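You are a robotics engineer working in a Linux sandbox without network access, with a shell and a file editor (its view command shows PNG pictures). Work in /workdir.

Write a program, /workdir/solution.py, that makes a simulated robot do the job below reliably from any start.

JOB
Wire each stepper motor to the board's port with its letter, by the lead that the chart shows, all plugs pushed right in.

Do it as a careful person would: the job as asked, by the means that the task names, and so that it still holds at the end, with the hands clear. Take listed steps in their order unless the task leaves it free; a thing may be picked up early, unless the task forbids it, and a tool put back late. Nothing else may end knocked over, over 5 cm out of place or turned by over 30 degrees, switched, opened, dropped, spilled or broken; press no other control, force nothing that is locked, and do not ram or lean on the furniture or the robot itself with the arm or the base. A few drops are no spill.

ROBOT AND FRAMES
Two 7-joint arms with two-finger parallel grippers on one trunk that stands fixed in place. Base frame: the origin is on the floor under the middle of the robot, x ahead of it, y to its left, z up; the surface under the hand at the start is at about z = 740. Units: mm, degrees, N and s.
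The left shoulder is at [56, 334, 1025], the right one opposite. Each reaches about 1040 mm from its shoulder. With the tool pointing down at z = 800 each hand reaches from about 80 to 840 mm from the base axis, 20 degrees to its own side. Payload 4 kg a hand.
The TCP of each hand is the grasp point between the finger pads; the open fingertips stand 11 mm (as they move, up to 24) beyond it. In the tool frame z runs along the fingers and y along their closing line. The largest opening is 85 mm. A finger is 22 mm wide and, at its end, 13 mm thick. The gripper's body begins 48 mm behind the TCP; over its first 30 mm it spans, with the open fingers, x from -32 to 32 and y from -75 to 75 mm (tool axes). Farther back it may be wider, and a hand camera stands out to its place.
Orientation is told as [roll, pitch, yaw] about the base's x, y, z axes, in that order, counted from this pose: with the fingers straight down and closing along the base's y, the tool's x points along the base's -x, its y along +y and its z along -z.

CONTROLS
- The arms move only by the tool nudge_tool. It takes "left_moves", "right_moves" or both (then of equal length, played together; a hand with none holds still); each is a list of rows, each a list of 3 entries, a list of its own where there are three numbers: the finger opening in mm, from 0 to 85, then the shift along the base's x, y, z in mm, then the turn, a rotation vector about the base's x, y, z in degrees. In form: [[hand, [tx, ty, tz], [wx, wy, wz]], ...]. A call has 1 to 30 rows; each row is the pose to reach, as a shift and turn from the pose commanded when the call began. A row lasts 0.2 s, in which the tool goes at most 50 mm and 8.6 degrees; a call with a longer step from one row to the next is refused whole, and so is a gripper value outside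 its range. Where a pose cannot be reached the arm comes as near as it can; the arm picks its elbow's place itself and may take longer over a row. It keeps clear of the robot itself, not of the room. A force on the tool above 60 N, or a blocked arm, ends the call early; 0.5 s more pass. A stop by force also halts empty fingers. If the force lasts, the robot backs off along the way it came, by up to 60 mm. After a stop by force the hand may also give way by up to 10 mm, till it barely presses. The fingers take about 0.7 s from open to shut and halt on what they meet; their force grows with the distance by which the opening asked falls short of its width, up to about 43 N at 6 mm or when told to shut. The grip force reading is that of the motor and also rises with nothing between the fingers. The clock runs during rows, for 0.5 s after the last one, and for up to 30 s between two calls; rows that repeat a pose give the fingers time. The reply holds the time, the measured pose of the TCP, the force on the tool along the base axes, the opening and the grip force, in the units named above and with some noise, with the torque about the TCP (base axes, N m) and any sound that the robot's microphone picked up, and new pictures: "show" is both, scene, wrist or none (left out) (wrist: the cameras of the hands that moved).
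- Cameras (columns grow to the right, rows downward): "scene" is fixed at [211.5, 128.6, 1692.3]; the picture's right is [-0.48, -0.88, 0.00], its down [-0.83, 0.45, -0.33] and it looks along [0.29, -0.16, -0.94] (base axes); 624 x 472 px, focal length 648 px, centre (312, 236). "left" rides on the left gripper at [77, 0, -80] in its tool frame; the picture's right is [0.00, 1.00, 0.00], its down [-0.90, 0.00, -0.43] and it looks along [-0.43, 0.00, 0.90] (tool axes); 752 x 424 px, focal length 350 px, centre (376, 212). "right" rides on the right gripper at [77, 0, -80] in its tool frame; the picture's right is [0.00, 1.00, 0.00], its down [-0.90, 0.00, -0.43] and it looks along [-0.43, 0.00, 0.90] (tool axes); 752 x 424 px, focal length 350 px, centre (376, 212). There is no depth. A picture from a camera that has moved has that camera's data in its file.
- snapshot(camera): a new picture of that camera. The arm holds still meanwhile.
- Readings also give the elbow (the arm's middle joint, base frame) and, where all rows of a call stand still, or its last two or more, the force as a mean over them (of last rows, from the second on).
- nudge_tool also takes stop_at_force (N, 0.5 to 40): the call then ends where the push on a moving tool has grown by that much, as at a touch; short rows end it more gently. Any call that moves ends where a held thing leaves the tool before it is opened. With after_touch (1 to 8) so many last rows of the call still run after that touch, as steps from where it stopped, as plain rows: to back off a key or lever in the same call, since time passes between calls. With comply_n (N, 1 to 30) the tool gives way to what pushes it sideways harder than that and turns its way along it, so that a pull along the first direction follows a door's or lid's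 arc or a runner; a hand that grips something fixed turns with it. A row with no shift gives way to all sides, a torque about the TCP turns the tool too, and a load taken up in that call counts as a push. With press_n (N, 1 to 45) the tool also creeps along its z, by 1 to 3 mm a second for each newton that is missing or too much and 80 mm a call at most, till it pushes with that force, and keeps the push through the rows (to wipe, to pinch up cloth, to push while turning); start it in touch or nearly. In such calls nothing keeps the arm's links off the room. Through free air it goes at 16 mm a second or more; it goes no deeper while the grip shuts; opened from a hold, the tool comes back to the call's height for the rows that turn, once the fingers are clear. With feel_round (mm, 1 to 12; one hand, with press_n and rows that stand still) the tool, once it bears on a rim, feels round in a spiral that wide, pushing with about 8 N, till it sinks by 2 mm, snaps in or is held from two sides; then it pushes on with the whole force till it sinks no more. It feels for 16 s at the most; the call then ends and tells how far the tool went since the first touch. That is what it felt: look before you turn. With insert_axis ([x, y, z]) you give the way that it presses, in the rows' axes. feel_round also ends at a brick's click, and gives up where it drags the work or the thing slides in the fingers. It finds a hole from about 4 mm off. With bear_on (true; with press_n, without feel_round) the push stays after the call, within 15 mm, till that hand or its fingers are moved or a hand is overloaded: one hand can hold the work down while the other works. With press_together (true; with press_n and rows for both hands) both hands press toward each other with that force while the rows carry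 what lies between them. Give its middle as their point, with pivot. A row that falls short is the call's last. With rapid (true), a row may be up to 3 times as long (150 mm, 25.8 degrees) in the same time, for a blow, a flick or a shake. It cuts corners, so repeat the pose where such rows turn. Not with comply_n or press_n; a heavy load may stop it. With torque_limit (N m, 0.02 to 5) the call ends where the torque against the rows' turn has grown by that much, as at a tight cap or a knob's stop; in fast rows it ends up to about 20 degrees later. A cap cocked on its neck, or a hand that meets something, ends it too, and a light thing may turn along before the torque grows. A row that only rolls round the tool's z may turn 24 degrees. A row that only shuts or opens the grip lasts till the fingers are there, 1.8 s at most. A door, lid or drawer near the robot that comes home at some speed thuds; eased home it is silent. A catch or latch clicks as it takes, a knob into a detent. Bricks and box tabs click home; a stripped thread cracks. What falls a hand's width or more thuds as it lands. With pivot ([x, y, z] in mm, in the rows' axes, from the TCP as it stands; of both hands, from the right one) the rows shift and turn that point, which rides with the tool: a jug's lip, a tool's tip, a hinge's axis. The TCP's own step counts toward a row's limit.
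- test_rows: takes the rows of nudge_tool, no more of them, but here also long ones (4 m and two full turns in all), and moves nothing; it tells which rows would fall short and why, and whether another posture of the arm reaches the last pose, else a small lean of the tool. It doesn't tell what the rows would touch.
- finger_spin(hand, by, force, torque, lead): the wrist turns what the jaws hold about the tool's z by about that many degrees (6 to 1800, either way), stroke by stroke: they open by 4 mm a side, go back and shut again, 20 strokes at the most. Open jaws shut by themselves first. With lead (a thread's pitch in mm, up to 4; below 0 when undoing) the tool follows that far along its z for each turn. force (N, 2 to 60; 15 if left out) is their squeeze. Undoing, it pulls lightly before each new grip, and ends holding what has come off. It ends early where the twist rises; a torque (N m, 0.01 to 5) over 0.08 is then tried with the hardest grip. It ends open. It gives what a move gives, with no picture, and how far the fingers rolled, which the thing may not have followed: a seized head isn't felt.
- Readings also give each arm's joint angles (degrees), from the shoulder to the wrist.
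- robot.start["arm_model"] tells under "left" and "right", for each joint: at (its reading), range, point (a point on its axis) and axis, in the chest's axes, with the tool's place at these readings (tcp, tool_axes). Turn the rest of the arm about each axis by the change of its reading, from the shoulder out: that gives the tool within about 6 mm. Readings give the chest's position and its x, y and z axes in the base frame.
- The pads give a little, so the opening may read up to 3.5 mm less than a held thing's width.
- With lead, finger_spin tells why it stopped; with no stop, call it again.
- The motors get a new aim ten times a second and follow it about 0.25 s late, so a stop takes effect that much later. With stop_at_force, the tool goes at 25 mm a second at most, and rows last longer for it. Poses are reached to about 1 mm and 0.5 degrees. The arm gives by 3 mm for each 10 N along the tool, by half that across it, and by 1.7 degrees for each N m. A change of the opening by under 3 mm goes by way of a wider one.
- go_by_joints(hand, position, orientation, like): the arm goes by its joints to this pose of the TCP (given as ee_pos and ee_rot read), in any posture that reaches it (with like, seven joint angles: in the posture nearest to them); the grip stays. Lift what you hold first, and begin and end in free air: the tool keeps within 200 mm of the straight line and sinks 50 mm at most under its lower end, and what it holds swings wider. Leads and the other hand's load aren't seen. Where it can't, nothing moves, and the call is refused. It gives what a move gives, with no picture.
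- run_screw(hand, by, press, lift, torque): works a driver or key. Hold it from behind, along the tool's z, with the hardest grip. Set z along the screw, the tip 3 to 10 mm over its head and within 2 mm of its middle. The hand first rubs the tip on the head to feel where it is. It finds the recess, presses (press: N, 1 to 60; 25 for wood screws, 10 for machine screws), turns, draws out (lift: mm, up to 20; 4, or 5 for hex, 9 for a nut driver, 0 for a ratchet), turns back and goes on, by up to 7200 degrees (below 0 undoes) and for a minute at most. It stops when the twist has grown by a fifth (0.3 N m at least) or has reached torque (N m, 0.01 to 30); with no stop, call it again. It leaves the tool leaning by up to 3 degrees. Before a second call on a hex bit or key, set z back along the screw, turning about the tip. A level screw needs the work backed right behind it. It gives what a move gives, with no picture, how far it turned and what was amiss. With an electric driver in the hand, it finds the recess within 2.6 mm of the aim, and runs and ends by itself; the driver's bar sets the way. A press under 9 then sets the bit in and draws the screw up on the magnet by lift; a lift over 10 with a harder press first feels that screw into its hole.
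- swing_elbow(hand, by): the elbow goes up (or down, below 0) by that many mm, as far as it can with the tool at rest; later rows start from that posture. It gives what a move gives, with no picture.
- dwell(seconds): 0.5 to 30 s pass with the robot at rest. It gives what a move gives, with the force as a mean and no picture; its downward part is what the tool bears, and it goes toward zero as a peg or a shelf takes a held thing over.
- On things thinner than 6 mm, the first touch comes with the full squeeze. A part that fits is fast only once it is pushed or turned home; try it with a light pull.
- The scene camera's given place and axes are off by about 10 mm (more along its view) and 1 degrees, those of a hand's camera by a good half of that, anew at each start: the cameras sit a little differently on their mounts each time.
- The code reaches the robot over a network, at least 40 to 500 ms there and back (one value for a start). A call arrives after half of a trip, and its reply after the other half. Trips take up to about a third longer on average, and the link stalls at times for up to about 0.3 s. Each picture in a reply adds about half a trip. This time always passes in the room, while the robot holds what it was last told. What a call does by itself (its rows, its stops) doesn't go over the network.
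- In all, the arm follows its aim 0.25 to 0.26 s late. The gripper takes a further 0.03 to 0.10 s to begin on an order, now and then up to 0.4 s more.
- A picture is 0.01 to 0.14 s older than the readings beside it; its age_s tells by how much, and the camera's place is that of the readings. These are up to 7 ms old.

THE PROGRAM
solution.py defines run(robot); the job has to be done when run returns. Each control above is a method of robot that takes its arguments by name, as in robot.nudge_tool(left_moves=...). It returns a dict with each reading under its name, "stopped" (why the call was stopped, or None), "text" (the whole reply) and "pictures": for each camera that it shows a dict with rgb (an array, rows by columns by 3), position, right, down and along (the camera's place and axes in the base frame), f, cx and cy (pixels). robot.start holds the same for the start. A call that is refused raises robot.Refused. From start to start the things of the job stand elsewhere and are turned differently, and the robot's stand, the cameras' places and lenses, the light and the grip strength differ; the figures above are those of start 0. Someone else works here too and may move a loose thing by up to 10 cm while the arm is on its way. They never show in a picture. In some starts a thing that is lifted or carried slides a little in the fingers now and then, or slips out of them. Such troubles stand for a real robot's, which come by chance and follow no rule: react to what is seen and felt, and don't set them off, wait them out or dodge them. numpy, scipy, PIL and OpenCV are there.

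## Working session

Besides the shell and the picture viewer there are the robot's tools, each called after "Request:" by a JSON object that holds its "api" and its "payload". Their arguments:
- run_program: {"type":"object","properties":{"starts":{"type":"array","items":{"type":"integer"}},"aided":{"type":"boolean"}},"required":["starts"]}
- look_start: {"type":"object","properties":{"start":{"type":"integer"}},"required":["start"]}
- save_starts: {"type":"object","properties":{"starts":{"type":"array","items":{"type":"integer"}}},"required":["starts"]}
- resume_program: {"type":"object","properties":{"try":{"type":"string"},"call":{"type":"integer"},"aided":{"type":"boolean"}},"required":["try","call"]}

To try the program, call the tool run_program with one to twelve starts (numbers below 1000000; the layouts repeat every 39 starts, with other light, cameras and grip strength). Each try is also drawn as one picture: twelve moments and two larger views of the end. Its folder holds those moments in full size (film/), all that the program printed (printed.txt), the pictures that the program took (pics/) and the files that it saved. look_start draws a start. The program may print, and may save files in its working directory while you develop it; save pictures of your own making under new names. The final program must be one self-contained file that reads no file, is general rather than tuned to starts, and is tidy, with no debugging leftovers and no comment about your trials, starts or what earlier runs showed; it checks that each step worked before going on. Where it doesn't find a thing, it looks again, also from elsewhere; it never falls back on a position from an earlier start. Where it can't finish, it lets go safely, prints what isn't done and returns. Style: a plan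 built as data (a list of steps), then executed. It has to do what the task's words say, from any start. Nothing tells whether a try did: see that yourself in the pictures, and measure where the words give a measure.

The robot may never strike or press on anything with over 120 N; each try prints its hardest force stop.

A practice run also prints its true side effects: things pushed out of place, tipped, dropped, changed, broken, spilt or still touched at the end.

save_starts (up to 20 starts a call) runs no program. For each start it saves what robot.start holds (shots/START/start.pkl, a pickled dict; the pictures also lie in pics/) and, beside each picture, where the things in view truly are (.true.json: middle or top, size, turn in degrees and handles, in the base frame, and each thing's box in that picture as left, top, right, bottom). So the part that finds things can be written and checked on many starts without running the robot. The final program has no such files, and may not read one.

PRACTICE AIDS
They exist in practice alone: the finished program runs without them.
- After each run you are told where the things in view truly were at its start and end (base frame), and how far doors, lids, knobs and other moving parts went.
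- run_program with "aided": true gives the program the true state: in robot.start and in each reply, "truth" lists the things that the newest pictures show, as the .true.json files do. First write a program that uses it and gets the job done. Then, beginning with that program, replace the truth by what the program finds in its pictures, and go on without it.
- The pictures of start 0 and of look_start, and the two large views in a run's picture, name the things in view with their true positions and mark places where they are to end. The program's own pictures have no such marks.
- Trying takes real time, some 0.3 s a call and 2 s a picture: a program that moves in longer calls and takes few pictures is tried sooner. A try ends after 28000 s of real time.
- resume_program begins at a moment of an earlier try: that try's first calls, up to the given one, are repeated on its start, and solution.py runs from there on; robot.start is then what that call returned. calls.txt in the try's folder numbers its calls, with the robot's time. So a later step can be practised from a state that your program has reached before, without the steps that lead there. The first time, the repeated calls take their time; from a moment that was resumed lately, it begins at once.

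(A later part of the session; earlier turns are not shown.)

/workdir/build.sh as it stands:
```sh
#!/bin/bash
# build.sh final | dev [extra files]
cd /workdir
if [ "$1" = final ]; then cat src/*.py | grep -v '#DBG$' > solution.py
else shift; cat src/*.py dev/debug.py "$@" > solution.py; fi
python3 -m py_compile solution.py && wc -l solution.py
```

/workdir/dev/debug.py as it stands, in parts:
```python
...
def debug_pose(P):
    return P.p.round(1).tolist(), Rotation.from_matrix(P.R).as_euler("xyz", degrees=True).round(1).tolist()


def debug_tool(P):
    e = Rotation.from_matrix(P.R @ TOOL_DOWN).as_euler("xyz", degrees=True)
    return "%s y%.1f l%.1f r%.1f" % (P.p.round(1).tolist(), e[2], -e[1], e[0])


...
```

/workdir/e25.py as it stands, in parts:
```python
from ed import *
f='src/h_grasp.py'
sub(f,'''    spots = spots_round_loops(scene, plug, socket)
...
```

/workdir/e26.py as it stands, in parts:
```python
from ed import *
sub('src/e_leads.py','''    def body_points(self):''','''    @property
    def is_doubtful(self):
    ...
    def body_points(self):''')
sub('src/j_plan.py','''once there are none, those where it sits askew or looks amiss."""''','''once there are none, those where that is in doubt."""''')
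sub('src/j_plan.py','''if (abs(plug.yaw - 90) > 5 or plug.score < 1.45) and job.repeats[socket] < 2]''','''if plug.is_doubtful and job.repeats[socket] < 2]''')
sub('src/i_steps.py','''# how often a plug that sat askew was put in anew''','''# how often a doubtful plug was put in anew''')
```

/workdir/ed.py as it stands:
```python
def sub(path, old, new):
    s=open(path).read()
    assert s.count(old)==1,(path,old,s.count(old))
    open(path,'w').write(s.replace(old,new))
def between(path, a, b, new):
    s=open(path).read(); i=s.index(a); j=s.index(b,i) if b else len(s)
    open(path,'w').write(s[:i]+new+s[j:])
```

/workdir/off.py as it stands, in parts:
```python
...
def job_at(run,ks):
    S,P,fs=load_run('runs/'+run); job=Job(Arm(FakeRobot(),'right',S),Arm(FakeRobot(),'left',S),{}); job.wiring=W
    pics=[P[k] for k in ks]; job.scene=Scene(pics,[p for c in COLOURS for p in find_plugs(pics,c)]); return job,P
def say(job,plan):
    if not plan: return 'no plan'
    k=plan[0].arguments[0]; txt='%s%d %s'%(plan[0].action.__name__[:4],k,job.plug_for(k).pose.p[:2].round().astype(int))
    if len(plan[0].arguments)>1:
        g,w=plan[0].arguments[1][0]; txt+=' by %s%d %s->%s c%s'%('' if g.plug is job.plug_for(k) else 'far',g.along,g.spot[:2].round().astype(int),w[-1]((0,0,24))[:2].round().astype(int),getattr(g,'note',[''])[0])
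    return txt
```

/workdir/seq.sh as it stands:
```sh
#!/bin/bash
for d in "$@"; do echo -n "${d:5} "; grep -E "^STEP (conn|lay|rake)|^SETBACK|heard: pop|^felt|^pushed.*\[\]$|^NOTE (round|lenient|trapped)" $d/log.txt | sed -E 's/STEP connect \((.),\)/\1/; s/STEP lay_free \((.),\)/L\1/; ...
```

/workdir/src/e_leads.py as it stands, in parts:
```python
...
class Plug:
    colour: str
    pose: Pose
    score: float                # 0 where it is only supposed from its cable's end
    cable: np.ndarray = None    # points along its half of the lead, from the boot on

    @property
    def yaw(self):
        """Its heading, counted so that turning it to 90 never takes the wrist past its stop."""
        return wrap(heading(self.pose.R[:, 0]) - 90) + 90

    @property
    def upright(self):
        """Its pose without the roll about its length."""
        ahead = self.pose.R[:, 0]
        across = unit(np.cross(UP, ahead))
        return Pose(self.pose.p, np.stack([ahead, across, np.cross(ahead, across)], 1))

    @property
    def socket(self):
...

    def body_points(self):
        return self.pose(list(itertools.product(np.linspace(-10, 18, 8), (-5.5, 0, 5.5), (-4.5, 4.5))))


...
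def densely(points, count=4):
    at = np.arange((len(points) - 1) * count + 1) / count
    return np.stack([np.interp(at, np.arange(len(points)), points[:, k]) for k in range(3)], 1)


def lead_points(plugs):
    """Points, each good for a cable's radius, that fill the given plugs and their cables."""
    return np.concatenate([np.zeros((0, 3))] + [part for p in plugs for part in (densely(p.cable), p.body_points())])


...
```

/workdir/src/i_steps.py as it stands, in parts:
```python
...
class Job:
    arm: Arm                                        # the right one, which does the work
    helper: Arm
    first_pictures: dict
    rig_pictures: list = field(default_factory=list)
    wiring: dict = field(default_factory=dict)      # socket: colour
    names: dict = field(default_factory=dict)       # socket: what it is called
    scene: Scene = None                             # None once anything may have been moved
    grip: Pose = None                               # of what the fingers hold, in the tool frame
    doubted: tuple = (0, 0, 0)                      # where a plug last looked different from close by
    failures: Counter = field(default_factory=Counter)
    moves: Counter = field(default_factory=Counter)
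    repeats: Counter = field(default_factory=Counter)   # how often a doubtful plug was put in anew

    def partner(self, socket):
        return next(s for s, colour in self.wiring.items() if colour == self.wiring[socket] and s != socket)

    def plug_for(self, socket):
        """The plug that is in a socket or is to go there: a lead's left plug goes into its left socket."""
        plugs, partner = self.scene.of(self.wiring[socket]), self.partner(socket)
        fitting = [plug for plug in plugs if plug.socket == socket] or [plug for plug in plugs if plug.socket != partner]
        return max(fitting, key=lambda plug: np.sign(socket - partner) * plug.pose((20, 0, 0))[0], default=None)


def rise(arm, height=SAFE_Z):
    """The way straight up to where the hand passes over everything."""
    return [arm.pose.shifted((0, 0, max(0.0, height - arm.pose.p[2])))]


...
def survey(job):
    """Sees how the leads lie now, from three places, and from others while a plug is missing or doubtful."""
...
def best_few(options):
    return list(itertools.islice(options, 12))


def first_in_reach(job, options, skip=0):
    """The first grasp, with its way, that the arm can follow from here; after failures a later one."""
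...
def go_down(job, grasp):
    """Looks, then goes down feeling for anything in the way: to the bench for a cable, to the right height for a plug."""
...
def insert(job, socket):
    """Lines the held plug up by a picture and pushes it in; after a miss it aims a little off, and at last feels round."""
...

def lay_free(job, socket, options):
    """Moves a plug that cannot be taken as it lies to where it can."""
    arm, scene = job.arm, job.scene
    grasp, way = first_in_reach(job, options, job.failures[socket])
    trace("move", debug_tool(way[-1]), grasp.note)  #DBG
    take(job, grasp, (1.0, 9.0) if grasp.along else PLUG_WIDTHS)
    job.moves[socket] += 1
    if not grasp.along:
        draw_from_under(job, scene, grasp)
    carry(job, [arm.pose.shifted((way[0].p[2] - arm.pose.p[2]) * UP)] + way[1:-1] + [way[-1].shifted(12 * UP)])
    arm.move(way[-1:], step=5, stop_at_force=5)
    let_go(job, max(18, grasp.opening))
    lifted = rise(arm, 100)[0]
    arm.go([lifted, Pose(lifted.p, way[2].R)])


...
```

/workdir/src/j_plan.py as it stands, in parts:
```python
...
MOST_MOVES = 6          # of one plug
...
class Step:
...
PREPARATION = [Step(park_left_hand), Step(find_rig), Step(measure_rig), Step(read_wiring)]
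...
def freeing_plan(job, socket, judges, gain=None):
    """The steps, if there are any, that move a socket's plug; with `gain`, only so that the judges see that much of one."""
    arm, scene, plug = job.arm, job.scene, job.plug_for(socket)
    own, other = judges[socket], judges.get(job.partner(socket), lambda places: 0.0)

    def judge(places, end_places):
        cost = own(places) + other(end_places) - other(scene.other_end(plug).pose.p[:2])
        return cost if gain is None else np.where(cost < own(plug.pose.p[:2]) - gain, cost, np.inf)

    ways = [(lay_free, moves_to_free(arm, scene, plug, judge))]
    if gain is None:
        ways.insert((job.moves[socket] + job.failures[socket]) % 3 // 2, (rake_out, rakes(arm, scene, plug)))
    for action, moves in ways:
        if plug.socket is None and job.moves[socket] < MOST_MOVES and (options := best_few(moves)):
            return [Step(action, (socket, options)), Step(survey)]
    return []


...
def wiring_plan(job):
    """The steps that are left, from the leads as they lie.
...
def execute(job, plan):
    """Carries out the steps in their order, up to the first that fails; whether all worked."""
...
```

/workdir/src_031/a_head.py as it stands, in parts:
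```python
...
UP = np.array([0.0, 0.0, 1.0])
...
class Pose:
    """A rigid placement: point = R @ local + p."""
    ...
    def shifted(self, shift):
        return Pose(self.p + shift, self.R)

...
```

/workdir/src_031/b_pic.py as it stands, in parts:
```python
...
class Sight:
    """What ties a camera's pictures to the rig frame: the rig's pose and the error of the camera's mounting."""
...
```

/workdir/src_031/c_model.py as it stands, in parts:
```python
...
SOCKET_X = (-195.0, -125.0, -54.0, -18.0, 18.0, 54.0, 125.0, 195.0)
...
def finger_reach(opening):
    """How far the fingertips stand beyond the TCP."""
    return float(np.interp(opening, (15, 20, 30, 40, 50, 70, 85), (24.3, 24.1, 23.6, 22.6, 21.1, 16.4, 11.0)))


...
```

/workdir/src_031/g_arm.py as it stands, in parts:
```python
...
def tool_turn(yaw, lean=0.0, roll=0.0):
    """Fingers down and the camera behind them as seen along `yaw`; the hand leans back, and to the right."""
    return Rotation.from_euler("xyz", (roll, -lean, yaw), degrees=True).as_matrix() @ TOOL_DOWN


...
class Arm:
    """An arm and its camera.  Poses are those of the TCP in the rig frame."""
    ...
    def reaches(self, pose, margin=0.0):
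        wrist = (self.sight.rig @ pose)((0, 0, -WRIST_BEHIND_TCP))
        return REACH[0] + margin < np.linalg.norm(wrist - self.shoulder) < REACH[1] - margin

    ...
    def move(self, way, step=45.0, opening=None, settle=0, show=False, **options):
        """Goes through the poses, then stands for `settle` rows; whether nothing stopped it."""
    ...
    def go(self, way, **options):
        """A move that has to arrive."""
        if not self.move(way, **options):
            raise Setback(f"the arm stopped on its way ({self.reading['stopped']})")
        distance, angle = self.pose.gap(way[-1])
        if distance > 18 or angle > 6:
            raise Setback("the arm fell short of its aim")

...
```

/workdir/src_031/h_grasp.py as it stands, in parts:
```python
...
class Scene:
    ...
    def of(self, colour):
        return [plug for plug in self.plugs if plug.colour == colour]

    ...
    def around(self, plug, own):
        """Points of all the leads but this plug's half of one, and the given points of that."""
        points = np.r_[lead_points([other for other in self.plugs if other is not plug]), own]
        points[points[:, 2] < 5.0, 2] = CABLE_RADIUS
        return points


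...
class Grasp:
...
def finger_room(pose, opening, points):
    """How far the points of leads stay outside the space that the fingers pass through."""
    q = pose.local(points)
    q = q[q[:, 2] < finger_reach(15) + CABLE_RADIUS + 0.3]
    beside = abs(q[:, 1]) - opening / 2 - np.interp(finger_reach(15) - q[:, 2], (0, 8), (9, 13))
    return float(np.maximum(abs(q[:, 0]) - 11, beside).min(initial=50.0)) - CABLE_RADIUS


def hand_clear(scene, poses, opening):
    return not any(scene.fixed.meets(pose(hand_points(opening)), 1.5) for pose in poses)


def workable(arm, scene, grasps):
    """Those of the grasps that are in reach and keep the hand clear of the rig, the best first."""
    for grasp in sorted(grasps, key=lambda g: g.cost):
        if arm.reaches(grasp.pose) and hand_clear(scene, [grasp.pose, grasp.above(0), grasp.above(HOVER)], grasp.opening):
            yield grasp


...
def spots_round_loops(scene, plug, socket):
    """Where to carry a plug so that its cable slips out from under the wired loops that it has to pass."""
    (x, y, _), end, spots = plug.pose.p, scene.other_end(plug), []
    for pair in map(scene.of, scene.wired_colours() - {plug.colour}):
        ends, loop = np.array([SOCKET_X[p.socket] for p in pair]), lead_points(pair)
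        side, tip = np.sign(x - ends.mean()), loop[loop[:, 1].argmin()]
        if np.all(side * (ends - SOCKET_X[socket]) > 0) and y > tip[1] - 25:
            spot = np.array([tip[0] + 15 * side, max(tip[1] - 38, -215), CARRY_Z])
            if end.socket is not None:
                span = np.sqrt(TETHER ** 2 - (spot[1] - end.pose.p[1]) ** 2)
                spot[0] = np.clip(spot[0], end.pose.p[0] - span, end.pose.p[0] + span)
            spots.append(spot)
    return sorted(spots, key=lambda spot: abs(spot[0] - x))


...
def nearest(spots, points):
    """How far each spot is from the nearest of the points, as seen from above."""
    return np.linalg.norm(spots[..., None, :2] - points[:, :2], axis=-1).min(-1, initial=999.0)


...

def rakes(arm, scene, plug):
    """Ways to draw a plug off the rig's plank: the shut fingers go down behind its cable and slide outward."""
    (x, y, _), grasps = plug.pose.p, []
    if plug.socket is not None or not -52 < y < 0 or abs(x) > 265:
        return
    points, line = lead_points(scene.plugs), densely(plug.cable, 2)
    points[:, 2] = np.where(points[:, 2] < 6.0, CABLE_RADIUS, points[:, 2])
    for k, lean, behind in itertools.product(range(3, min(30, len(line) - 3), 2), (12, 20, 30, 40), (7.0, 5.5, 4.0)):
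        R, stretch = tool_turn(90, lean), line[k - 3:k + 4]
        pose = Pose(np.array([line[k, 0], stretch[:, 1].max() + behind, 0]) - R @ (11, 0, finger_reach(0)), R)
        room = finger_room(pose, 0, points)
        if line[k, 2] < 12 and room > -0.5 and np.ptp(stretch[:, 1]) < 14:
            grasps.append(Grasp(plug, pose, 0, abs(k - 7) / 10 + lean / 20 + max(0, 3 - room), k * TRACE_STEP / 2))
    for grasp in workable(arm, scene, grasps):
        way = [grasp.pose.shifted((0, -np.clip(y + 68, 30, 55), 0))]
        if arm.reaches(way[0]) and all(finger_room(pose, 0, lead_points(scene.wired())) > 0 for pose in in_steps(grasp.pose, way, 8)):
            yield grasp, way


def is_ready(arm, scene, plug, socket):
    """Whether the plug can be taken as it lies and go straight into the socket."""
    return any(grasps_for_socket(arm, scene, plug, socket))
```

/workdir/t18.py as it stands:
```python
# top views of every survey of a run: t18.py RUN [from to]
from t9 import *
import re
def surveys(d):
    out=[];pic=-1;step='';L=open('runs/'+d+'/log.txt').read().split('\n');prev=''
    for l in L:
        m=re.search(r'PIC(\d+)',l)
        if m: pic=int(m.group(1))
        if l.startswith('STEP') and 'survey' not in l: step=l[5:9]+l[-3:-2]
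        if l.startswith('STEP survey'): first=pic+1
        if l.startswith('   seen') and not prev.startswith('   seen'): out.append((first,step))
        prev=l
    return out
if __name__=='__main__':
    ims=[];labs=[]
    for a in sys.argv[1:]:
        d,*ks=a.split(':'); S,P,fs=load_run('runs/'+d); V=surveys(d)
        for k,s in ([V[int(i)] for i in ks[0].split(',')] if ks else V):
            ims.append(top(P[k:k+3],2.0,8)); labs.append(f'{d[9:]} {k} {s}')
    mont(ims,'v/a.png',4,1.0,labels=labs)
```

View /workdir/v/a.png

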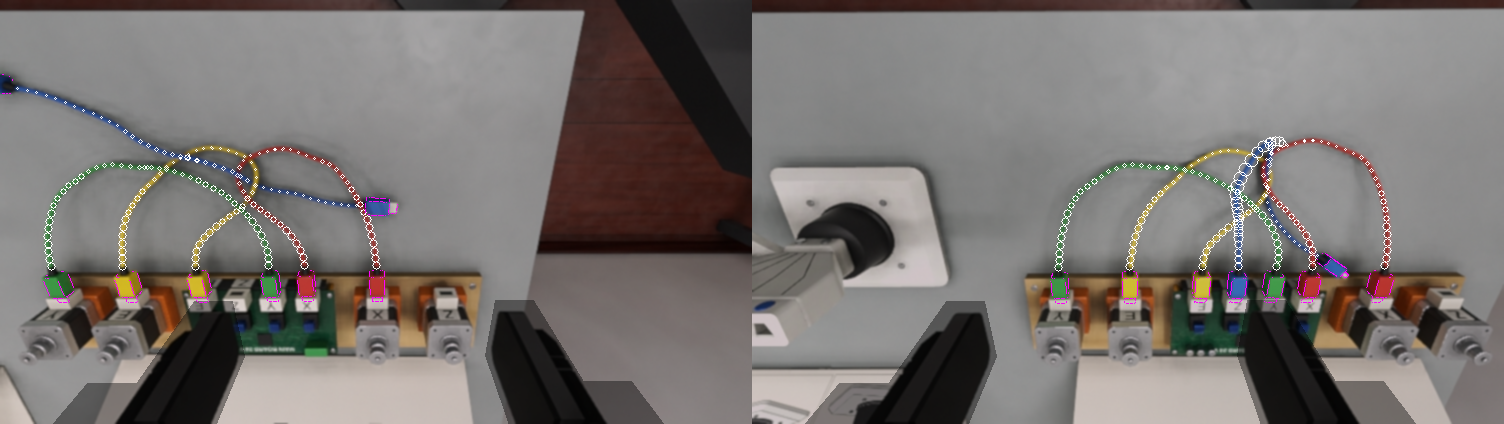

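```bash
cd /workdir
cat > dev/slide.py <<'E'


def run(robot):
    sight = Sight()
    job = Job(Arm(robot, "right", sight), Arm(robot, "left", sight), dict(robot.start["pictures"]))
    execute(job, PREPARATION[:3] + [Step(survey)])
    arm = job.arm
    for k, (force, lean, shift) in enumerate(((3, 0, (0, -50, 0)), (6, 0, (0, -50, 0)), (3, 15, (0, -50, 0)), (10, 0, (0, 50, 0)), (4, 0, (50, 0, 0)))):
        plugs = sorted(job.scene.plugs, key=lambda p: -p.pose.p[1] * np.sign(-shift[1] + 0.1))
        for plug in plugs:
            R = tool_turn(90, lean)
            for out in (0, 4, 7, 10):
                pose = Pose(plug.pose.p + (0, -out, 6.5) - R @ (11 * (lean > 0), 0, finger_reach(0)), R)
                if hand_clear(job.scene, [pose], 0) and arm.reaches(pose):
                    break
            else:
                continue
            break
        print("try", force, lean, shift, plug.colour, debug_pose(plug.pose), out)
        arm.go(rise(arm) + [pose.shifted(60 * UP), pose.shifted(15 * UP)], opening=0)
        arm.move([pose.shifted(-4 * UP)], step=3, stop_at_force=2)
        print(" touch", (arm.pose.p - pose.p).round(1))
        arm.move([arm.pose.shifted(shift)], step=6, press_n=force, insert_axis=[0, 0, -1])
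        print(" slid", (arm.pose.p - pose.p).round(1), arm.reading["stopped"], arm.reading["right_ft_force"])
        arm.go(rise(arm), show=True)
        job.scene = None
        survey(job)
        now = min(job.scene.of(plug.colour), key=lambda p: np.linalg.norm(p.pose.p - plug.pose.p))
        print(" now", debug_pose(now.pose), (now.pose.p - plug.pose.p).round(1))
E
./build.sh dev dev/slide.py
```

```text
1929 solution.py
```

Request:
{"api": "run_program", "payload": {"starts": [12,6], "aided": true}}

```text
start 12: the program ran to its end; ended at 143 s after 45 calls; force stops 0; side effects: none; picture: runs/032_start12/film.png
truly, at the start (base frame, mm): green motor lead middle [477.0, -11.0, 743.0]; green plug middle [342.0, 111.0, 746.0], turned 48.0 degrees; green plug middle [611.0, -135.0, 746.0], turned -132.0 degrees; red motor lead middle [482.0, 59.0, 743.0]; red plug middle [350.0, 184.0, 746.0], turned 47.0 degrees; red plug middle [616.0, -66.0, 746.0], turned -133.0 degrees; yellow motor lead middle [628.0, 55.0, 744.0]; yellow plug middle [535.0, 212.0, 747.0], turned 27.0 degrees; yellow plug middle [734.0, -93.0, 746.0], turned -142.0 degrees; blue motor lead middle [522.0, 162.0, 743.0]; blue plug middle [376.0, 269.0, 746.0], turned 49.0 degrees; blue plug middle [668.0, 55.0, 746.0], turned -133.0 degrees; wiring chart middle [746.0, 324.0, 873.0], turned -46.0 degrees
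truly, at the end (base frame, mm): green motor lead middle [479.0, -9.0, 743.0]; green plug middle [351.0, 121.0, 746.0], turned 42.0 degrees; green plug middle [611.0, -135.0, 746.0], turned -132.0 degrees; red motor lead middle [483.0, 60.0, 743.0]; red plug middle [350.0, 185.0, 746.0], turned 50.0 degrees; red plug middle [616.0, -66.0, 746.0], turned -133.0 degrees; yellow motor lead middle [632.0, 50.0, 744.0]; yellow plug middle [537.0, 206.0, 746.0], turned 30.0 degrees; yellow plug middle [737.0, -97.0, 746.0], turned -139.0 degrees; blue motor lead middle [521.0, 160.0, 743.0]; blue plug middle [376.0, 270.0, 746.0], turned 50.0 degrees; blue plug middle [656.0, 41.0, 746.0], turned -141.0 degrees; printed robot hand middle [854.0, -166.0, 818.0], turned -45.0 degrees; wiring chart middle [746.0, 324.0, 873.0], turned -46.0 degrees
truly, parts that move: little finger link turns from 0 (shut) to 95 (open) degrees: 85 at the start, 85 to 85 on the way, 85 at the end
try 3 0 (0, -50, 0) blue ([113.5, -31.8, 6.6], [2.9, 0.7, 2.7]) 10
 touch [ 0.3  1.1 -0.5]
 slid [ -0.  -48.8  -7.2] None [0.0, 0.4, -0.2]
 now ([113.9, -38.3, 7.1], [2.6, 1.7, 0.3]) [ 0.4 -6.6  0.5]
try 6 0 (0, -50, 0) blue ([113.9, -38.3, 7.1], [2.6, 1.7, 0.3]) 4
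 touch [-0.2 -0.3 -1.2]
 slid [ -0.4 -49.7  -9.3] None [-0.2, -1.0, 0.9]
 now ([114.8, -50.8, 6.6], [2.5, 0.4, -4.9]) [  0.9 -12.4  -0.6]
try 3 15 (0, -50, 0) yellow ([-92.1, -14.1, 6.8], [-4.4, -0.5, 161.6]) 4
 touch [ 1.6 -0.  -0.8]
 slid [  1.9 -49.9  -9.6] None [-1.1, 0.0, -0.1]
 now ([-92.9, -17.3, 6.9], [-5.3, 0.1, 163.8]) [-0.7 -3.2  0.1]
try 10 0 (0, 50, 0) green ([-157.9, -222.2, 6.1], [-1.1, -0.0, -177.2]) 0
 touch [ 0.3  0.6 -0.1]
 slid [  1.   50.5 -10. ] None [-1.0, -1.3, 4.7]
 now ([-157.9, -208.8, 7.0], [-0.2, 0.0, 177.8]) [-0.  13.5  0.9]
try 4 0 (50, 0, 0) yellow ([-92.7, -17.7, 7.5], [-5.1, 0.0, 164.0]) 10
 touch [ 1.4 -0.1 -1.5]
 slid [51.  -0.4 -8.6] None [0.0, 0.1, 0.4]
 now ([-86.3, -17.0, 7.3], [-4.9, 0.2, 164.3]) [ 6.4  0.8 -0.2]

start 6: the program ran to its end; ended at 142 s after 45 calls; force stops 0; side effects: none; picture: runs/032_start6/film.png
truly, at the start (base frame, mm): green motor lead middle [401.0, -76.0, 743.0]; green plug middle [282.0, 63.0, 746.0], turned 40.0 degrees; green plug middle [518.0, -215.0, 746.0], turned -140.0 degrees; red motor lead middle [478.0, 62.0, 743.0]; red plug middle [333.0, 173.0, 746.0], turned 53.0 degrees; red plug middle [624.0, -48.0, 746.0], turned -127.0 degrees; yellow motor lead middle [676.0, -71.0, 743.0]; yellow plug middle [542.0, 51.0, 746.0], turned 40.0 degrees; yellow plug middle [831.0, -165.0, 746.0], turned -114.0 degrees; blue motor lead middle [554.0, -54.0, 743.0]; blue plug middle [395.0, 37.0, 746.0], turned 61.0 degrees; blue plug middle [713.0, -143.0, 746.0], turned -120.0 degrees; wiring chart middle [755.0, 209.0, 873.0], turned -43.0 degrees
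truly, at the end (base frame, mm): green motor lead middle [402.0, -75.0, 743.0]; green plug middle [282.0, 63.0, 746.0], turned 40.0 degrees; green plug middle [521.0, -213.0, 746.0], turned -141.0 degrees; red motor lead middle [476.0, 59.0, 743.0]; red plug middle [333.0, 173.0, 746.0], turned 53.0 degrees; red plug middle [612.0, -61.0, 746.0], turned -135.0 degrees; yellow motor lead middle [674.0, -72.0, 743.0]; yellow plug middle [530.0, 39.0, 746.0], turned 48.0 degrees; blue motor lead middle [566.0, -66.0, 743.0]; blue plug middle [411.0, 28.0, 746.0], turned 58.0 degrees; blue plug middle [725.0, -155.0, 746.0], turned -118.0 degrees; wiring chart middle [755.0, 209.0, 873.0], turned -43.0 degrees
truly, parts that move: little finger link turns from 0 (shut) to 95 (open) degrees: 85 at the start, 85 to 85 on the way, 85 at the end; little finger tip turns from 0 (shut) to 95 (open) degrees: 85 at the start, 85 to 85 on the way, 85 at the end
try 3 0 (0, -50, 0) yellow ([-23.5, -22.8, 6.8], [-5.2, 0.5, 175.1]) 0
 touch [ 0.1 -0.5 -0.9]
 slid [  0.2 -50.7  -3.3] None [0.1, -0.4, -0.2]
 now ([-23.9, -36.8, 6.3], [-3.6, -0.6, -177.4]) [ -0.3 -14.   -0.5]
try 6 0 (0, -50, 0) red ([105.3, -34.4, 6.2], [3.6, -0.1, 8.2]) 0
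 touch [-0.2  0.9 -0.2]
 slid [  0.8 -49.1  -4.7] None [0.9, -0.1, 0.0]
 now ([106.7, -53.3, 7.0], [2.7, 0.3, 1.2]) [  1.4 -18.9   0.8]
try 3 15 (0, -50, 0) yellow ([-23.7, -37.0, 6.9], [-6.0, -1.9, -176.1]) 0
 touch [-1. -2. -1.]
 slid [  0.1 -51.7  -8. ] None [0.1, -0.2, 0.2]
 now ([-23.5, -40.4, 6.9], [-5.7, -0.0, -176.5]) [ 0.3 -3.4 -0. ]
try 10 0 (0, 50, 0) green ([149.1, -228.5, 6.2], [-0.1, -0.6, -4.5]) 0
 touch [-1.9  0.7 -0.4]
 slid [ -0.8  50.7 -11.8] None [0.2, -0.4, 0.1]
 now ([149.7, -225.1, 6.3], [-1.0, -0.3, -5.9]) [0.5 3.4 0.1]
try 4 0 (50, 0, 0) blue ([235.7, -39.3, 6.3], [2.7, -0.6, 17.1]) 0
 touch [ 1.6 -0.5 -0.2]
 slid [50.7 -0.5 -4.1] None [0.1, 0.0, -0.5]
 now ([252.9, -39.7, 6.5], [3.1, -0.8, 18.3]) [17.2 -0.3  0.3]
```

```bash
cd /workdir; cat > e27.py <<'E'
from ed import *
sub('src/h_grasp.py','''        if np.all(side * (ends - SOCKET_X[socket]) > 0) and y > tip[1] - 25:
''','''        under = y > tip[1] - 25 or nearest(lead_points(scene.of(plug.colour))[::2], loop[::2]).min() < 8
        if under and np.all(side * (ends - SOCKET_X[socket]) > 0):
''')
sub('src/h_grasp.py','''def rakes(arm, scene, plug):
    """Ways to draw a plug off the rig's plank: the shut fingers go down behind its cable and slide outward."""
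    (x, y, _), grasps = plug.pose.p, []
    if plug.socket is not None or not -52 < y < 0 or abs(x) > 265:
        return
    points, line = lead_points(scene.plugs), densely(plug.cable, 2)
''','''def rakes(arm, scene, plug):
    """Ways to draw a plug off the rig's plank: the shut fingers go down behind its cable and slide outward."""
    points, line, grasps = lead_points(scene.plugs), densely(plug.cable, 2), []
''')
sub('src/h_grasp.py','''-np.clip(y + 68, 30, 55)''','''-np.clip(plug.pose.p[1] + 68, 30, 55)''')
sub('src/h_grasp.py','''def is_ready(''','''def strokes(arm, scene, plug):
    """Ways to stroke a plug off the plank where there is no room behind it: the shut fingers press on it and slide outward."""
    others, grasps = scene.around(plug, np.zeros((0, 3))), []
    for out, aside, lean in itertools.product(range(-12, 11, 2), (0, -6, 6, -12, 12), (0, 4, 10, 18)):
        R = tool_turn(90, lean)
        pose = Pose(plug.pose.p + (aside, -out - 11, 7) - R @ (11, 0, finger_reach(0)), R)
        if plug.score and out <= 10 - 1.4 * lean and finger_room(pose, 0, others) > 0:
            grasps.append(Grasp(plug, pose, 0, out + abs(aside) / 2 + 1.5 * lean))
    return ((grasp, [grasp.pose.shifted((0, -36, 0))]) for grasp in workable(arm, scene, grasps))


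def is_ready(''')
sub('src/e_leads.py','''    def body_points(self):''','''    @property
    def is_at_plank(self):
        x, y, _ = self.pose.p
        return self.socket is None and -52 < y < 0 and abs(x) < 265

    def body_points(self):''')
sub('src/i_steps.py','''def lay_free(''','''def stroke_out(job, socket, options):
    """Strokes a plug away from the rig; it follows the fingers for a part of their way."""
    arm = job.arm
    grasp, way = first_in_reach(job, options, job.failures[socket])
    job.strokes[socket] += 1
    go_down(job, grasp)
    arm.move([arm.pose.shifted(-4 * UP)], step=2, stop_at_force=2)
    arm.move([arm.pose.shifted((way[0].p - grasp.pose.p) * (1, 1, 0))], step=6, press_n=5, insert_axis=(-UP).tolist())
    arm.go(rise(arm, 100), step=20)


def lay_free(''')
sub('src/i_steps.py','''    repeats: Counter''','''    strokes: Counter = field(default_factory=Counter)
    repeats: Counter''')
sub('src/j_plan.py','''    if gain is None:
        ways.insert((job.moves[socket] + job.failures[socket]) % 3 // 2, (rake_out, rakes(arm, scene, plug)))
''','''    if gain is None and plug.is_at_plank:
        ways.insert((job.moves[socket] + job.failures[socket]) % 3 // 2, (rake_out, rakes(arm, scene, plug)))
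        ways.append((stroke_out, strokes(arm, scene, plug) if job.strokes[socket] < MOST_MOVES else ()))
''')
E
python3 e27.py; cat > t36.py <<'E'
from off import *
for ks in ([37,38,39],[42,43,44],[52,53,54],[65,66,67]):
    job,P=job_at('031_start285',ks)
    plan=wiring_plan(job); print(ks,say(job,plan))
    if ks[0]==37: print(spots_round_loops(job.scene,job.plug_for(2),2))
    print([(debug_tool(g.pose),g.cost) for g,w in best_few(strokes(job.arm,job.scene,job.plug_for(0)))][:3])
E
python3 t36.py; tail -5 runs/031_start285/calls.txt; grep -c . runs/031_start285/calls.txt
```

```text
order 8.0 (2, 4, 0, 3, 7) {0, 2, 3}
[37, 38, 39] conn2 [ 157 -211]
[array([ 101.82180179, -206.80418024,   62.        ])]
[('[-133.3, -78.6, 37.8] y90.0 l-0.0 r0.0', -12.0), ('[-133.3, -80.6, 37.8] y90.0 l-0.0 r0.0', -10.0), ('[-139.3, -78.6, 37.8] y90.0 l-0.0 r0.0', -9.0)]
order 11.5 (7, 3, 0, 4) {3, 4, 7}
[42, 43, 44] stro0 [-224   -9] by 0 [-224   -3]->[-224  -39] c
[('[-223.8, -7.6, 40.4] y90.0 l10.0 r0.0', 9.0), ('[-223.8, -9.6, 40.4] y90.0 l10.0 r0.0', 11.0), ('[-229.8, -7.6, 40.4] y90.0 l10.0 r0.0', 12.0)]
order 13.0 (4, 0) {4}
[52, 53, 54] stro0 [-225   -9] by 0 [-225   -5]->[-225  -41] c
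[('[-224.7, -9.0, 39.1] y90.0 l10.0 r0.0', 11.0), ('[-230.7, -9.0, 39.1] y90.0 l10.0 r0.0', 14.0), ('[-236.7, -9.0, 39.1] y90.0 l10.0 r0.0', 17.0)]
order 8.8 (0,) set()
[65, 66, 67] stro0 [-93 -14] by 0 [-93 -12]->[-93 -48] c
[('[-93.0, -13.8, 40.4] y90.0 l4.0 r0.0', 4.0), ('[-93.0, -15.8, 40.4] y90.0 l4.0 r0.0', 6.0), ('[-93.0, -17.8, 40.4] y90.0 l4.0 r0.0', 8.0)]
199 476.3 s nudge_tool
200 478.5 s nudge_tool
201 480.8 s nudge_tool
202 482.9 s nudge_tool
203 492.8 s nudge_tool
203
```

```bash
cd /workdir; cat > e28.py <<'E'
from ed import *
between('src/h_grasp.py','''    for out, aside, lean in itertools.product(range(-12''','''    return ((grasp, [grasp.pose.shifted((0, -36''','''    for out, aside, roll in itertools.product(range(-12, 13, 2), (0, -6, 6), (0, -10, 10, -20, 20)):
        R = tool_turn(90, 0, roll)
        pose = Pose(plug.pose.p + (aside, -out, 7) - R @ (0, -9 * np.sign(R[2, 1].round(2)), finger_reach(0)), R)
        if plug.score and finger_room(pose, 0, others) > 0:
            grasps.append(Grasp(plug, pose, 0, out + abs(aside) / 2 + abs(roll) / 5))
''')
E
python3 e28.py; python3 t36.py; grep -n "" runs/031_start285/calls.txt | sed -n 195,203p; sed -n 424,440p runs/031_start285/log.txt | cut -c1-150
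```

```text
order 8.0 (2, 4, 0, 3, 7) {0, 2, 3}
[37, 38, 39] conn2 [ 157 -211]
[array([ 101.82180179, -206.80418024,   62.        ])]
[('[-133.3, -78.6, 37.8] y90.0 l-0.0 r0.0', -12.0), ('[-128.6, -78.6, 39.0] y90.0 l-0.0 r-10.0', -10.0), ('[-137.9, -78.6, 39.0] y90.0 l-0.0 r10.0', -10.0)]
order 11.5 (7, 3, 0, 4) {3, 4, 7}
[42, 43, 44] conn7 [ 207 -204]
[]
order 13.0 (4, 0) {4}
NOTE stage 0 4.0 2.5
[52, 53, 54] conn4 [  56 -201]
[]
order 8.8 (0,) set()
[65, 66, 67] stro0 [-93 -14] by 0 [-93 -26]->[-93 -62] c
[('[-93.0, -26.1, 39.7] y90.0 l-0.0 r0.0', 12.0), ('[-97.6, -26.1, 40.9] y90.0 l-0.0 r10.0', 14.0), ('[-87.0, -26.1, 39.7] y90.0 l-0.0 r0.0', 15.0)]
195:195 469.5 s nudge_tool
196:196 471.9 s nudge_tool
197:197 473.3 s nudge_tool
198:198 475.0 s nudge_tool
199:199 476.3 s nudge_tool
200:200 478.5 s nudge_tool
201:201 480.8 s nudge_tool
202:202 482.9 s nudge_tool
203:203 492.8 s nudge_tool
      t480.8 [1.5, -190.7, 233.0] y90.1 l8.0 r0.0 F [-0.6, -0.2, -0.4] o 85.1 q [6, 46, -68, 80, -133, -75, -29] PIC66  
      t482.9 [-119.3, -129.8, 257.1] y89.9 l-2.8 r0.2 F [-0.1, 0.3, 0.3] o 85.1 q [35, 57, -60, 42, -134, -100, -27] PIC67  
   seen red ([-54.1, -11.2, 40.0], [-0.1, -1.1, 91.2]) 1.64 socket 2
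   seen red ([-124.8, -11.2, 40.0], [0.3, -0.9, 91.6]) 1.63 socket 1
   seen green ([-18.2, -11.3, 40.0], [0.4, -0.9, 88.7]) 1.68 socket 3
   seen green ([195.1, -11.2, 40.1], [0.3, -0.3, 89.7]) 1.65 socket 7
   seen blue ([-93.0, -14.1, 8.4], [85.0, -1.5, 145.3]) 1.74 
   seen blue ([18.1, -11.1, 40.0], [-0.4, -1.0, 90.4]) 1.67 socket 4
   seen yellow ([53.7, -11.2, 40.0], [-0.5, -1.3, 90.2]) 1.66 socket 5
   seen yellow ([125.1, -11.1, 40.0], [-1.0, -1.2, 90.7]) 1.59 socket 6
STEP review (0,)
order 9.8 (0,) set()
order 9.8 (0,) set()
STEP survey ()
STEP clear_hand ()
      t492.8 [-4.4, -92.3, 259.7] y90.2 l-0.1 r-0.1 F [-0.4, -0.4, 0.2] o 85.1 q [29, 59, -59, 33, -131, -101, -12]   
```

```bash
cd /workdir; ./build.sh dev
```

```text
1927 solution.py
```

Request:
{"api": "resume_program", "payload": {"try": "runs/031_start285", "call": 202}}

```text
start 285: the program ran to its end; ended at 1485 s after 430 calls; force stops 0; side effects: none; picture: runs/033_start285/film.png
truly, at the start (base frame, mm): green motor lead middle [477.0, -11.0, 743.0]; green plug middle [342.0, 111.0, 746.0], turned 48.0 degrees; green plug middle [611.0, -135.0, 746.0], turned -132.0 degrees; red motor lead middle [482.0, 59.0, 743.0]; red plug middle [350.0, 184.0, 746.0], turned 47.0 degrees; red plug middle [616.0, -66.0, 746.0], turned -133.0 degrees; yellow motor lead middle [628.0, 55.0, 744.0]; yellow plug middle [535.0, 212.0, 747.0], turned 27.0 degrees; yellow plug middle [734.0, -93.0, 746.0], turned -142.0 degrees; blue motor lead middle [522.0, 162.0, 743.0]; blue plug middle [376.0, 269.0, 746.0], turned 49.0 degrees; blue plug middle [668.0, 55.0, 746.0], turned -133.0 degrees; wiring chart middle [746.0, 324.0, 873.0], turned -46.0 degrees
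truly, at the end (base frame, mm): green motor lead middle [609.0, 28.0, 763.0]; green plug middle [588.0, 162.0, 780.0], turned -45.0 degrees; green plug middle [739.0, 11.0, 780.0], turned -46.0 degrees; red motor lead middle [485.0, 137.0, 759.0]; red plug middle [513.0, 237.0, 780.0], turned -44.0 degrees; red plug middle [563.0, 187.0, 780.0], turned -45.0 degrees; yellow motor lead middle [580.0, 73.0, 764.0]; yellow plug middle [639.0, 111.0, 780.0], turned -46.0 degrees; yellow plug middle [690.0, 60.0, 780.0], turned -45.0 degrees; blue motor lead middle [505.0, 147.0, 771.0]; blue plug middle [463.0, 286.0, 781.0], turned -43.0 degrees; blue plug middle [614.0, 136.0, 780.0], turned -45.0 degrees; wiring chart middle [746.0, 324.0, 873.0], turned -46.0 degrees
truly, parts that move: little finger link turns from 0 (shut) to 95 (open) degrees: 85 at the start, 85 to 85 on the way, 85 at the end; little finger tip turns from 0 (shut) to 95 (open) degrees: 85 at the start, 85 to 85 on the way, 85 at the end
stroke_out (port X) failed: the red plug is no longer where it lay
stroke_out (port X) failed: the red plug is no longer where it lay
survey failed: the arm fell short of its aim
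All eight plugs are right in.
```

```bash
cd /workdir; ./seq.sh runs/033_*; grep -n -E "STEP|NOTE|SETBACK|pop|^move|^grasp|^closer|seated" runs/033_start285/log.txt | grep -v "STEP survey" | grep -v review | cut -c1-170; python3 t18.py 033_start285
```

```text
033_start285 POP ! 0 ~2 L2 ~2 L2 ~2 L2 POP 2 POP m L5 L6 L5 L6 4 L5 5 6 3 POP 0 POP ! All eight plugs are right in.
1:STEP park_left_hand ()
2:STEP find_rig ()
3:NOTE rig 0.34
4:STEP measure_rig ()
12:STEP read_wiring ()
30:STEP stroke_out (0,)
31:grasp blue [-94.4, -25.0, 41.1] y90.0 l-0.0 r10.0 0 0.0 12.0
33:closer blue 1.76 [ 2.9 86.8] [0.88 0.86 0.9  0.86] ([-90.1, -14.7, 8.2], [86.9, -0.9, 143.8])
55:STEP stroke_out (0,)
56:grasp blue [-93.8, -25.2, 40.0] y90.0 l-0.0 r10.0 0 0.0 12.0
58:closer blue 1.71 [ 2.8 86.2] [0.94 0.9  0.88 0.78] ([-89.5, -15.1, 7.2], [87.5, -0.3, 139.7])
80:STEP stroke_out (0,)
81:grasp blue [-91.4, -24.8, 39.8] y90.0 l-0.0 r10.0 0 0.0 12.0
83:closer blue 1.76 [ 2.4 86.8] [0.92 0.91 0.81 0.83] ([-87.1, -15.0, 7.2], [87.3, -0.8, 140.9])
105:STEP stroke_out (0,)
106:grasp blue [-88.9, -25.4, 40.6] y90.0 l-0.0 r10.0 0 0.0 12.0
108:closer blue 1.6 [ 2.8 86. ] [0.92 0.9  0.84 0.78] ([-84.4, -15.5, 8.1], [87.2, -0.6, 140.4])
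130:STEP stroke_out (0,)
131:grasp blue [-87.9, -25.3, 39.6] y90.0 l-0.0 r10.0 0 0.0 12.0
133:closer blue 1.76 [ 2.3 87.1] [0.94 0.93 0.7  0.85] ([-83.7, -15.3, 6.7], [87.4, -0.9, 137.9])
154:STEP stroke_out (0,)
155:grasp blue [-78.5, -26.1, 39.0] y90.0 l-0.0 r0.0 0 0.0 10.0
157:closer blue 1.73 [ 1.9 86.4] [0.92 0.92 0.69 0.86] ([-78.8, -16.0, 7.3], [87.2, -0.6, 136.7])
178:STEP stroke_out (2,)
179:grasp red [-48.9, -28.8, 67.3] y90.0 l-0.0 r0.0 0 0.0 12.0
181:closer red 1.39 [4.6 9.5] [0.53 0.69 0.6  0.39] ([-48.5, -16.5, 35.8], [-3.8, -10.3, 108.4])
187:      t697.9 [-49.5, -65.0, 48.4] y90.1 l-0.0 r0.0 F [-0.1, -0.8, 0.3] o 0.0 q [29, 74, -58, 47, -124, -80, -23]   ['heard: pop']
202:STEP stroke_out (2,)
203:grasp red [-47.9, -28.5, 68.4] y90.0 l-0.0 r0.0 0 0.0 10.0
205:closer red 1.46 [ 4.1 34.3] [0.59 0.76 0.7  0.29] ([-47.8, -18.3, 37.0], [-5.6, -7.5, 110.5])
206:SETBACK the red plug is no longer where it lay
222:STEP stroke_out (2,)
223:grasp red [-47.9, -30.2, 68.1] y90.0 l-0.0 r0.0 0 0.0 12.0
225:closer red 1.39 [ 4.6 10. ] [0.56 0.72 0.76 0.55] ([-48.1, -18.1, 36.6], [-4.6, -8.2, 108.9])
246:STEP stroke_out (2,)
247:grasp red [-42.4, -28.4, 44.9] y90.0 l-0.0 r0.0 0 0.0 4.0
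249:closer red 1.52 [  2.4 130.4] [0.35 0.35 0.47 0.1 ] ([-43.2, -25.1, 13.6], [-10.3, -12.9, -113.7])
250:SETBACK the red plug is no longer where it lay
266:STEP stroke_out (2,)
267:grasp red [-48.7, -27.2, 46.8] y90.0 l-0.0 r10.0 0 0.0 4.0
269:closer red 1.5 [  2.4 159.2] [0.21 0.31 0.41 0.1 ] ([-43.9, -25.6, 14.7], [-29.8, -7.9, -95.1])
291:STEP stroke_out (2,)
292:grasp red [-48.2, -27.9, 42.5] y90.0 l-0.0 r10.0 0 0.0 11.0
294:closer red 1.49 [ 5.4 16.6] [0.98 0.89 0.58 0.77] ([-37.7, -21.7, 9.8], [-9.4, 15.6, 115.6])
316:NOTE stage 2 4.0 3.2
317:STEP connect (0,)
318:grasp blue [-72.0, -31.6, 29.7] y132.8 l8.0 r-9.0 20 0.0 4.57
320:closer blue 1.76 [ 3.7 87.4] [0.99 1.   0.96 0.72] ([-74.0, -24.6, 7.6], [88.8, -1.5, 132.5])
329:NOTE meet ([-195.0, -110.0, 100.0], [0.0, -35.0, 90.0]) (np.float64(2.0), 90) 13.6
341:NOTE twist 0.0 15.0
350:seated ([-195.1, -13.0, 40.3], [-0.2, 0.9, 90.2]) ['heard: snap']
367:NOTE stage 2 3.4 3.1
368:NOTE lenient 2
370:NOTE stage 2 3.4 3.1
371:NOTE lenient 2
372:STEP lay_free (2,)
373:move [-151.5, -168.2, 25.3] y164.1 l-0.0 r0.0 (np.float64(36.56), False)
374:grasp red [-51.5, -148.2, 24.3] y164.1 l-0.0 r0.0 11 156.0 4.29
376:closer cable red [0.  0.  0.3 0.8 1.  1.  1.  1.  1.  0.9 0.6 0.2 0.  0.  0.  0.  0. ]
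391:NOTE doubtful ['red']
402:NOTE lenient 2
403:STEP lay_free (2,)
404:move [-76.3, -185.1, 25.3] y43.8 l-0.0 r0.0 (np.float64(24.18), True)
405:grasp red [-36.3, -165.1, 24.3] y43.8 l-0.0 r0.0 18 84.0 1.73
407:closer cable red [0.  0.  0.  0.  0.  0.1 0.8 1.  1.  1.  1.  1.  1.  0.9 0.2 0.  0. ]
422:NOTE doubtful ['red']
433:NOTE lenient 2
434:STEP lay_free (2,)
435:move [-16.6, -199.6, 25.3] y54.3 l-0.0 r0.0 (np.float64(14.68), True)
436:grasp red [-36.6, -159.6, 24.3] y54.3 l-0.0 r0.0 18 52.0 1.96
438:closer cable red [0.  0.  0.  0.  0.3 0.9 1.  1.  1.  1.  1.  1.  0.6 0.1 0.  0.  0. ]
446:      t1008.8 [-16.1, -199.0, 26.9] y54.3 l0.2 r-0.0 F [2.3, 14.8, 2.7] o 2.1 q [12, 66, -62, 86, -118, -66, -76]   ['heard: pop']
463:STEP connect (2,)
464:grasp red [0.7, -123.5, 31.5] y59.6 l24.0 r0.0 24 0.0 9.52
465:NOTE slide [-18. -31.   0.]
467:closer red 1.31 [ 3.5 21.8] [0.79 0.89 0.93 0.72] ([8.9, -109.6, 8.6], [1.5, 9.0, 59.6])
473:NOTE drawn -30.0
474:      t1041.0 [-30.4, -177.2, 33.8] y59.6 l24.3 r-0.1 F [-0.4, -0.7, 0.1] o 14.8 q [40, 46, -18, 105, -107, -28, -101]   ['heard: pop, pop']
497:seated ([-53.7, -12.2, 40.6], [0.0, 0.4, 90.0]) ['heard: snap']
514:NOTE stage 5 19.9 3.8
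516:NOTE stage 5 19.9 3.8
517:STEP lay_free (5,)
518:move [147.3, -47.5, 27.8] y41.1 l10.0 r-0.0 (np.float64(13.71), False)
519:grasp yellow [87.3, -47.5, 26.8] y41.1 l10.0 r-0.0 24 0.0 0.0
521:closer yellow 1.66 [3.  6.4] [0.99 0.97 0.94 0.92] ([92.7, -43.1, 6.8], [4.3, -0.8, 41.5])
545:NOTE stage 6 9.2 2.3
546:STEP lay_free (6,)
547:move [118.6, -90.3, 29.1] y35.2 l10.0 r0.0 (np.float64(6.91), True)
548:grasp yellow [138.6, -50.3, 28.1] y35.2 l10.0 r0.0 24 0.0 0.0
550:closer yellow 1.61 [ 4.5 22.8] [0.93 0.9  0.94 0.72] ([144.7, -46.6, 8.3], [17.1, -1.3, 35.3])
574:NOTE stage 6 5.4 2.4
575:STEP lay_free (6,)
576:move [40.0, -89.1, 27.8] y33.7 l10.0 r0.0 (np.float64(8.39), True)
577:grasp yellow [120.0, -89.1, 26.8] y33.7 l10.0 r0.0 24 0.0 0.0
579:closer yellow 1.76 [2.  6.4] [0.99 0.98 0.88 0.96] ([125.8, -85.5, 6.8], [4.1, -0.7, 34.1])
604:NOTE stage 5 4.9 3.6
605:STEP lay_free (5,)
606:move [84.2, -61.5, 30.5] y52.4 l10.0 r0.0 (np.float64(11.57), False)
607:grasp yellow [44.2, -81.5, 29.5] y52.4 l10.0 r0.0 24 0.0 1.83
609:closer yellow 1.43 [ 2.2 11.2] [0.87 0.92 0.85 0.86] ([45.1, -80.2, 10.3], [5.8, 9.9, 52.4])
633:NOTE stage 5 19.6 4.3
634:STEP lay_free (5,)
635:move [140.2, -66.7, 30.3] y52.5 l10.0 r0.0 (np.float64(13.06), False)
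636:grasp yellow [80.2, -66.7, 29.3] y52.5 l10.0 r0.0 24 0.0 0.0
638:closer yellow 1.36 [5.9 9.1] [0.95 0.93 0.89 0.83] ([84.3, -61.2, 9.7], [4.8, 9.8, 52.6])
662:NOTE stage 6 6.2 2.3
663:STEP lay_free (6,)
664:move [58.0, -85.4, 29.2] y36.6 l10.0 r0.0 (np.float64(8.09), True)
665:grasp yellow [138.0, -65.4, 28.2] y36.6 l10.0 r0.0 24 0.0 0.0
667:closer yellow 1.61 [ 4. 20.] [0.95 0.92 0.94 0.74] ([143.9, -61.5, 8.5], [15.7, -0.9, 36.4])
692:STEP connect (4,)
693:grasp blue [31.2, -30.1, 30.3] y66.7 l-0.0 r9.0 24 0.0 3.43
695:closer blue 1.56 [ 4.1 13.4] [0.99 0.97 0.97 0.89] ([29.6, -25.7, 9.0], [1.1, 14.1, 67.4])
709:seated ([18.1, -12.7, 39.3], [0.1, 1.1, 89.9]) ['heard: snap']
727:STEP lay_free (5,)
728:move [140.6, -81.3, 29.6] y44.5 l10.0 r0.0 (np.float64(8.4), False)
729:grasp yellow [60.6, -81.3, 28.6] y44.5 l10.0 r0.0 24 0.0 0.0
731:closer yellow 1.43 [ 2. 10.] [0.94 0.96 0.9  0.78] ([65.6, -76.6, 9.3], [6.9, 8.3, 45.0])
756:STEP connect (5,)
757:grasp yellow [78.3, -82.4, 26.6] y34.5 l8.0 r-0.0 20 0.0 2.24
759:closer yellow 1.76 [1.4 7.2] [0.96 0.96 0.99 0.84] ([83.5, -79.1, 6.6], [5.4, -0.2, 34.6])
773:seated ([54.3, -12.4, 40.1], [-0.3, 0.7, 89.9]) ['heard: snap']
790:STEP connect (6,)
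791:grasp yellow [157.3, -72.7, 27.5] y25.8 l16.0 r0.0 24 0.0 3.98
792:NOTE slide [-14.  -7.  -0.]
794:closer yellow 1.36 [ 5.4 14.6] [0.97 0.97 0.9  0.89] ([165.1, -68.7, 8.3], [13.2, -0.5, 26.7])
800:NOTE drawn 23.0
810:seated ([125.3, -12.2, 41.4], [-0.2, 0.9, 89.8]) ['heard: snap']
826:STEP connect (3,)
827:grasp green [-16.4, -20.5, 59.5] y94.4 l8.0 r-0.0 20 0.0 1.23
829:closer green 1.42 [4.6 1.8] [0.58 0.59 0.52 0.55] ([-17.2, -12.6, 38.5], [0.2, -7.3, 94.3])
835:NOTE unplug
836:      t1420.9 [-15.8, -47.9, 60.9] y94.0 l8.0 r0.0 F [-0.1, -1.3, -0.6] o 14.8 q [24, 68, -50, 55, -130, -67, -18]   ['heard: pop']
845:seated ([-18.2, -11.8, 39.7], [-0.5, 0.7, 90.0]) ['heard: snap']
861:STEP connect (0,)
862:grasp blue [-192.7, -18.1, 59.6] y96.3 l8.0 r0.0 24 0.0 0.17
864:closer blue 1.54 [ 2.2 14.5] [0.59 0.66 0.77 0.57] ([-193.4, -11.6, 40.3], [1.0, -7.4, 94.2])
870:NOTE unplug
871:      t1456.2 [-193.2, -46.9, 59.5] y96.1 l8.0 r0.4 F [0.3, -0.3, 0.0] o 15.4 q [41, 70, -51, 50, -128, -69, -29]   ['heard: pop']
880:seated ([-195.0, -12.6, 41.1], [0.1, 0.5, 90.3]) ['heard: snap']
885:SETBACK the arm fell short of its aim
902:STEP clear_hand ()
```

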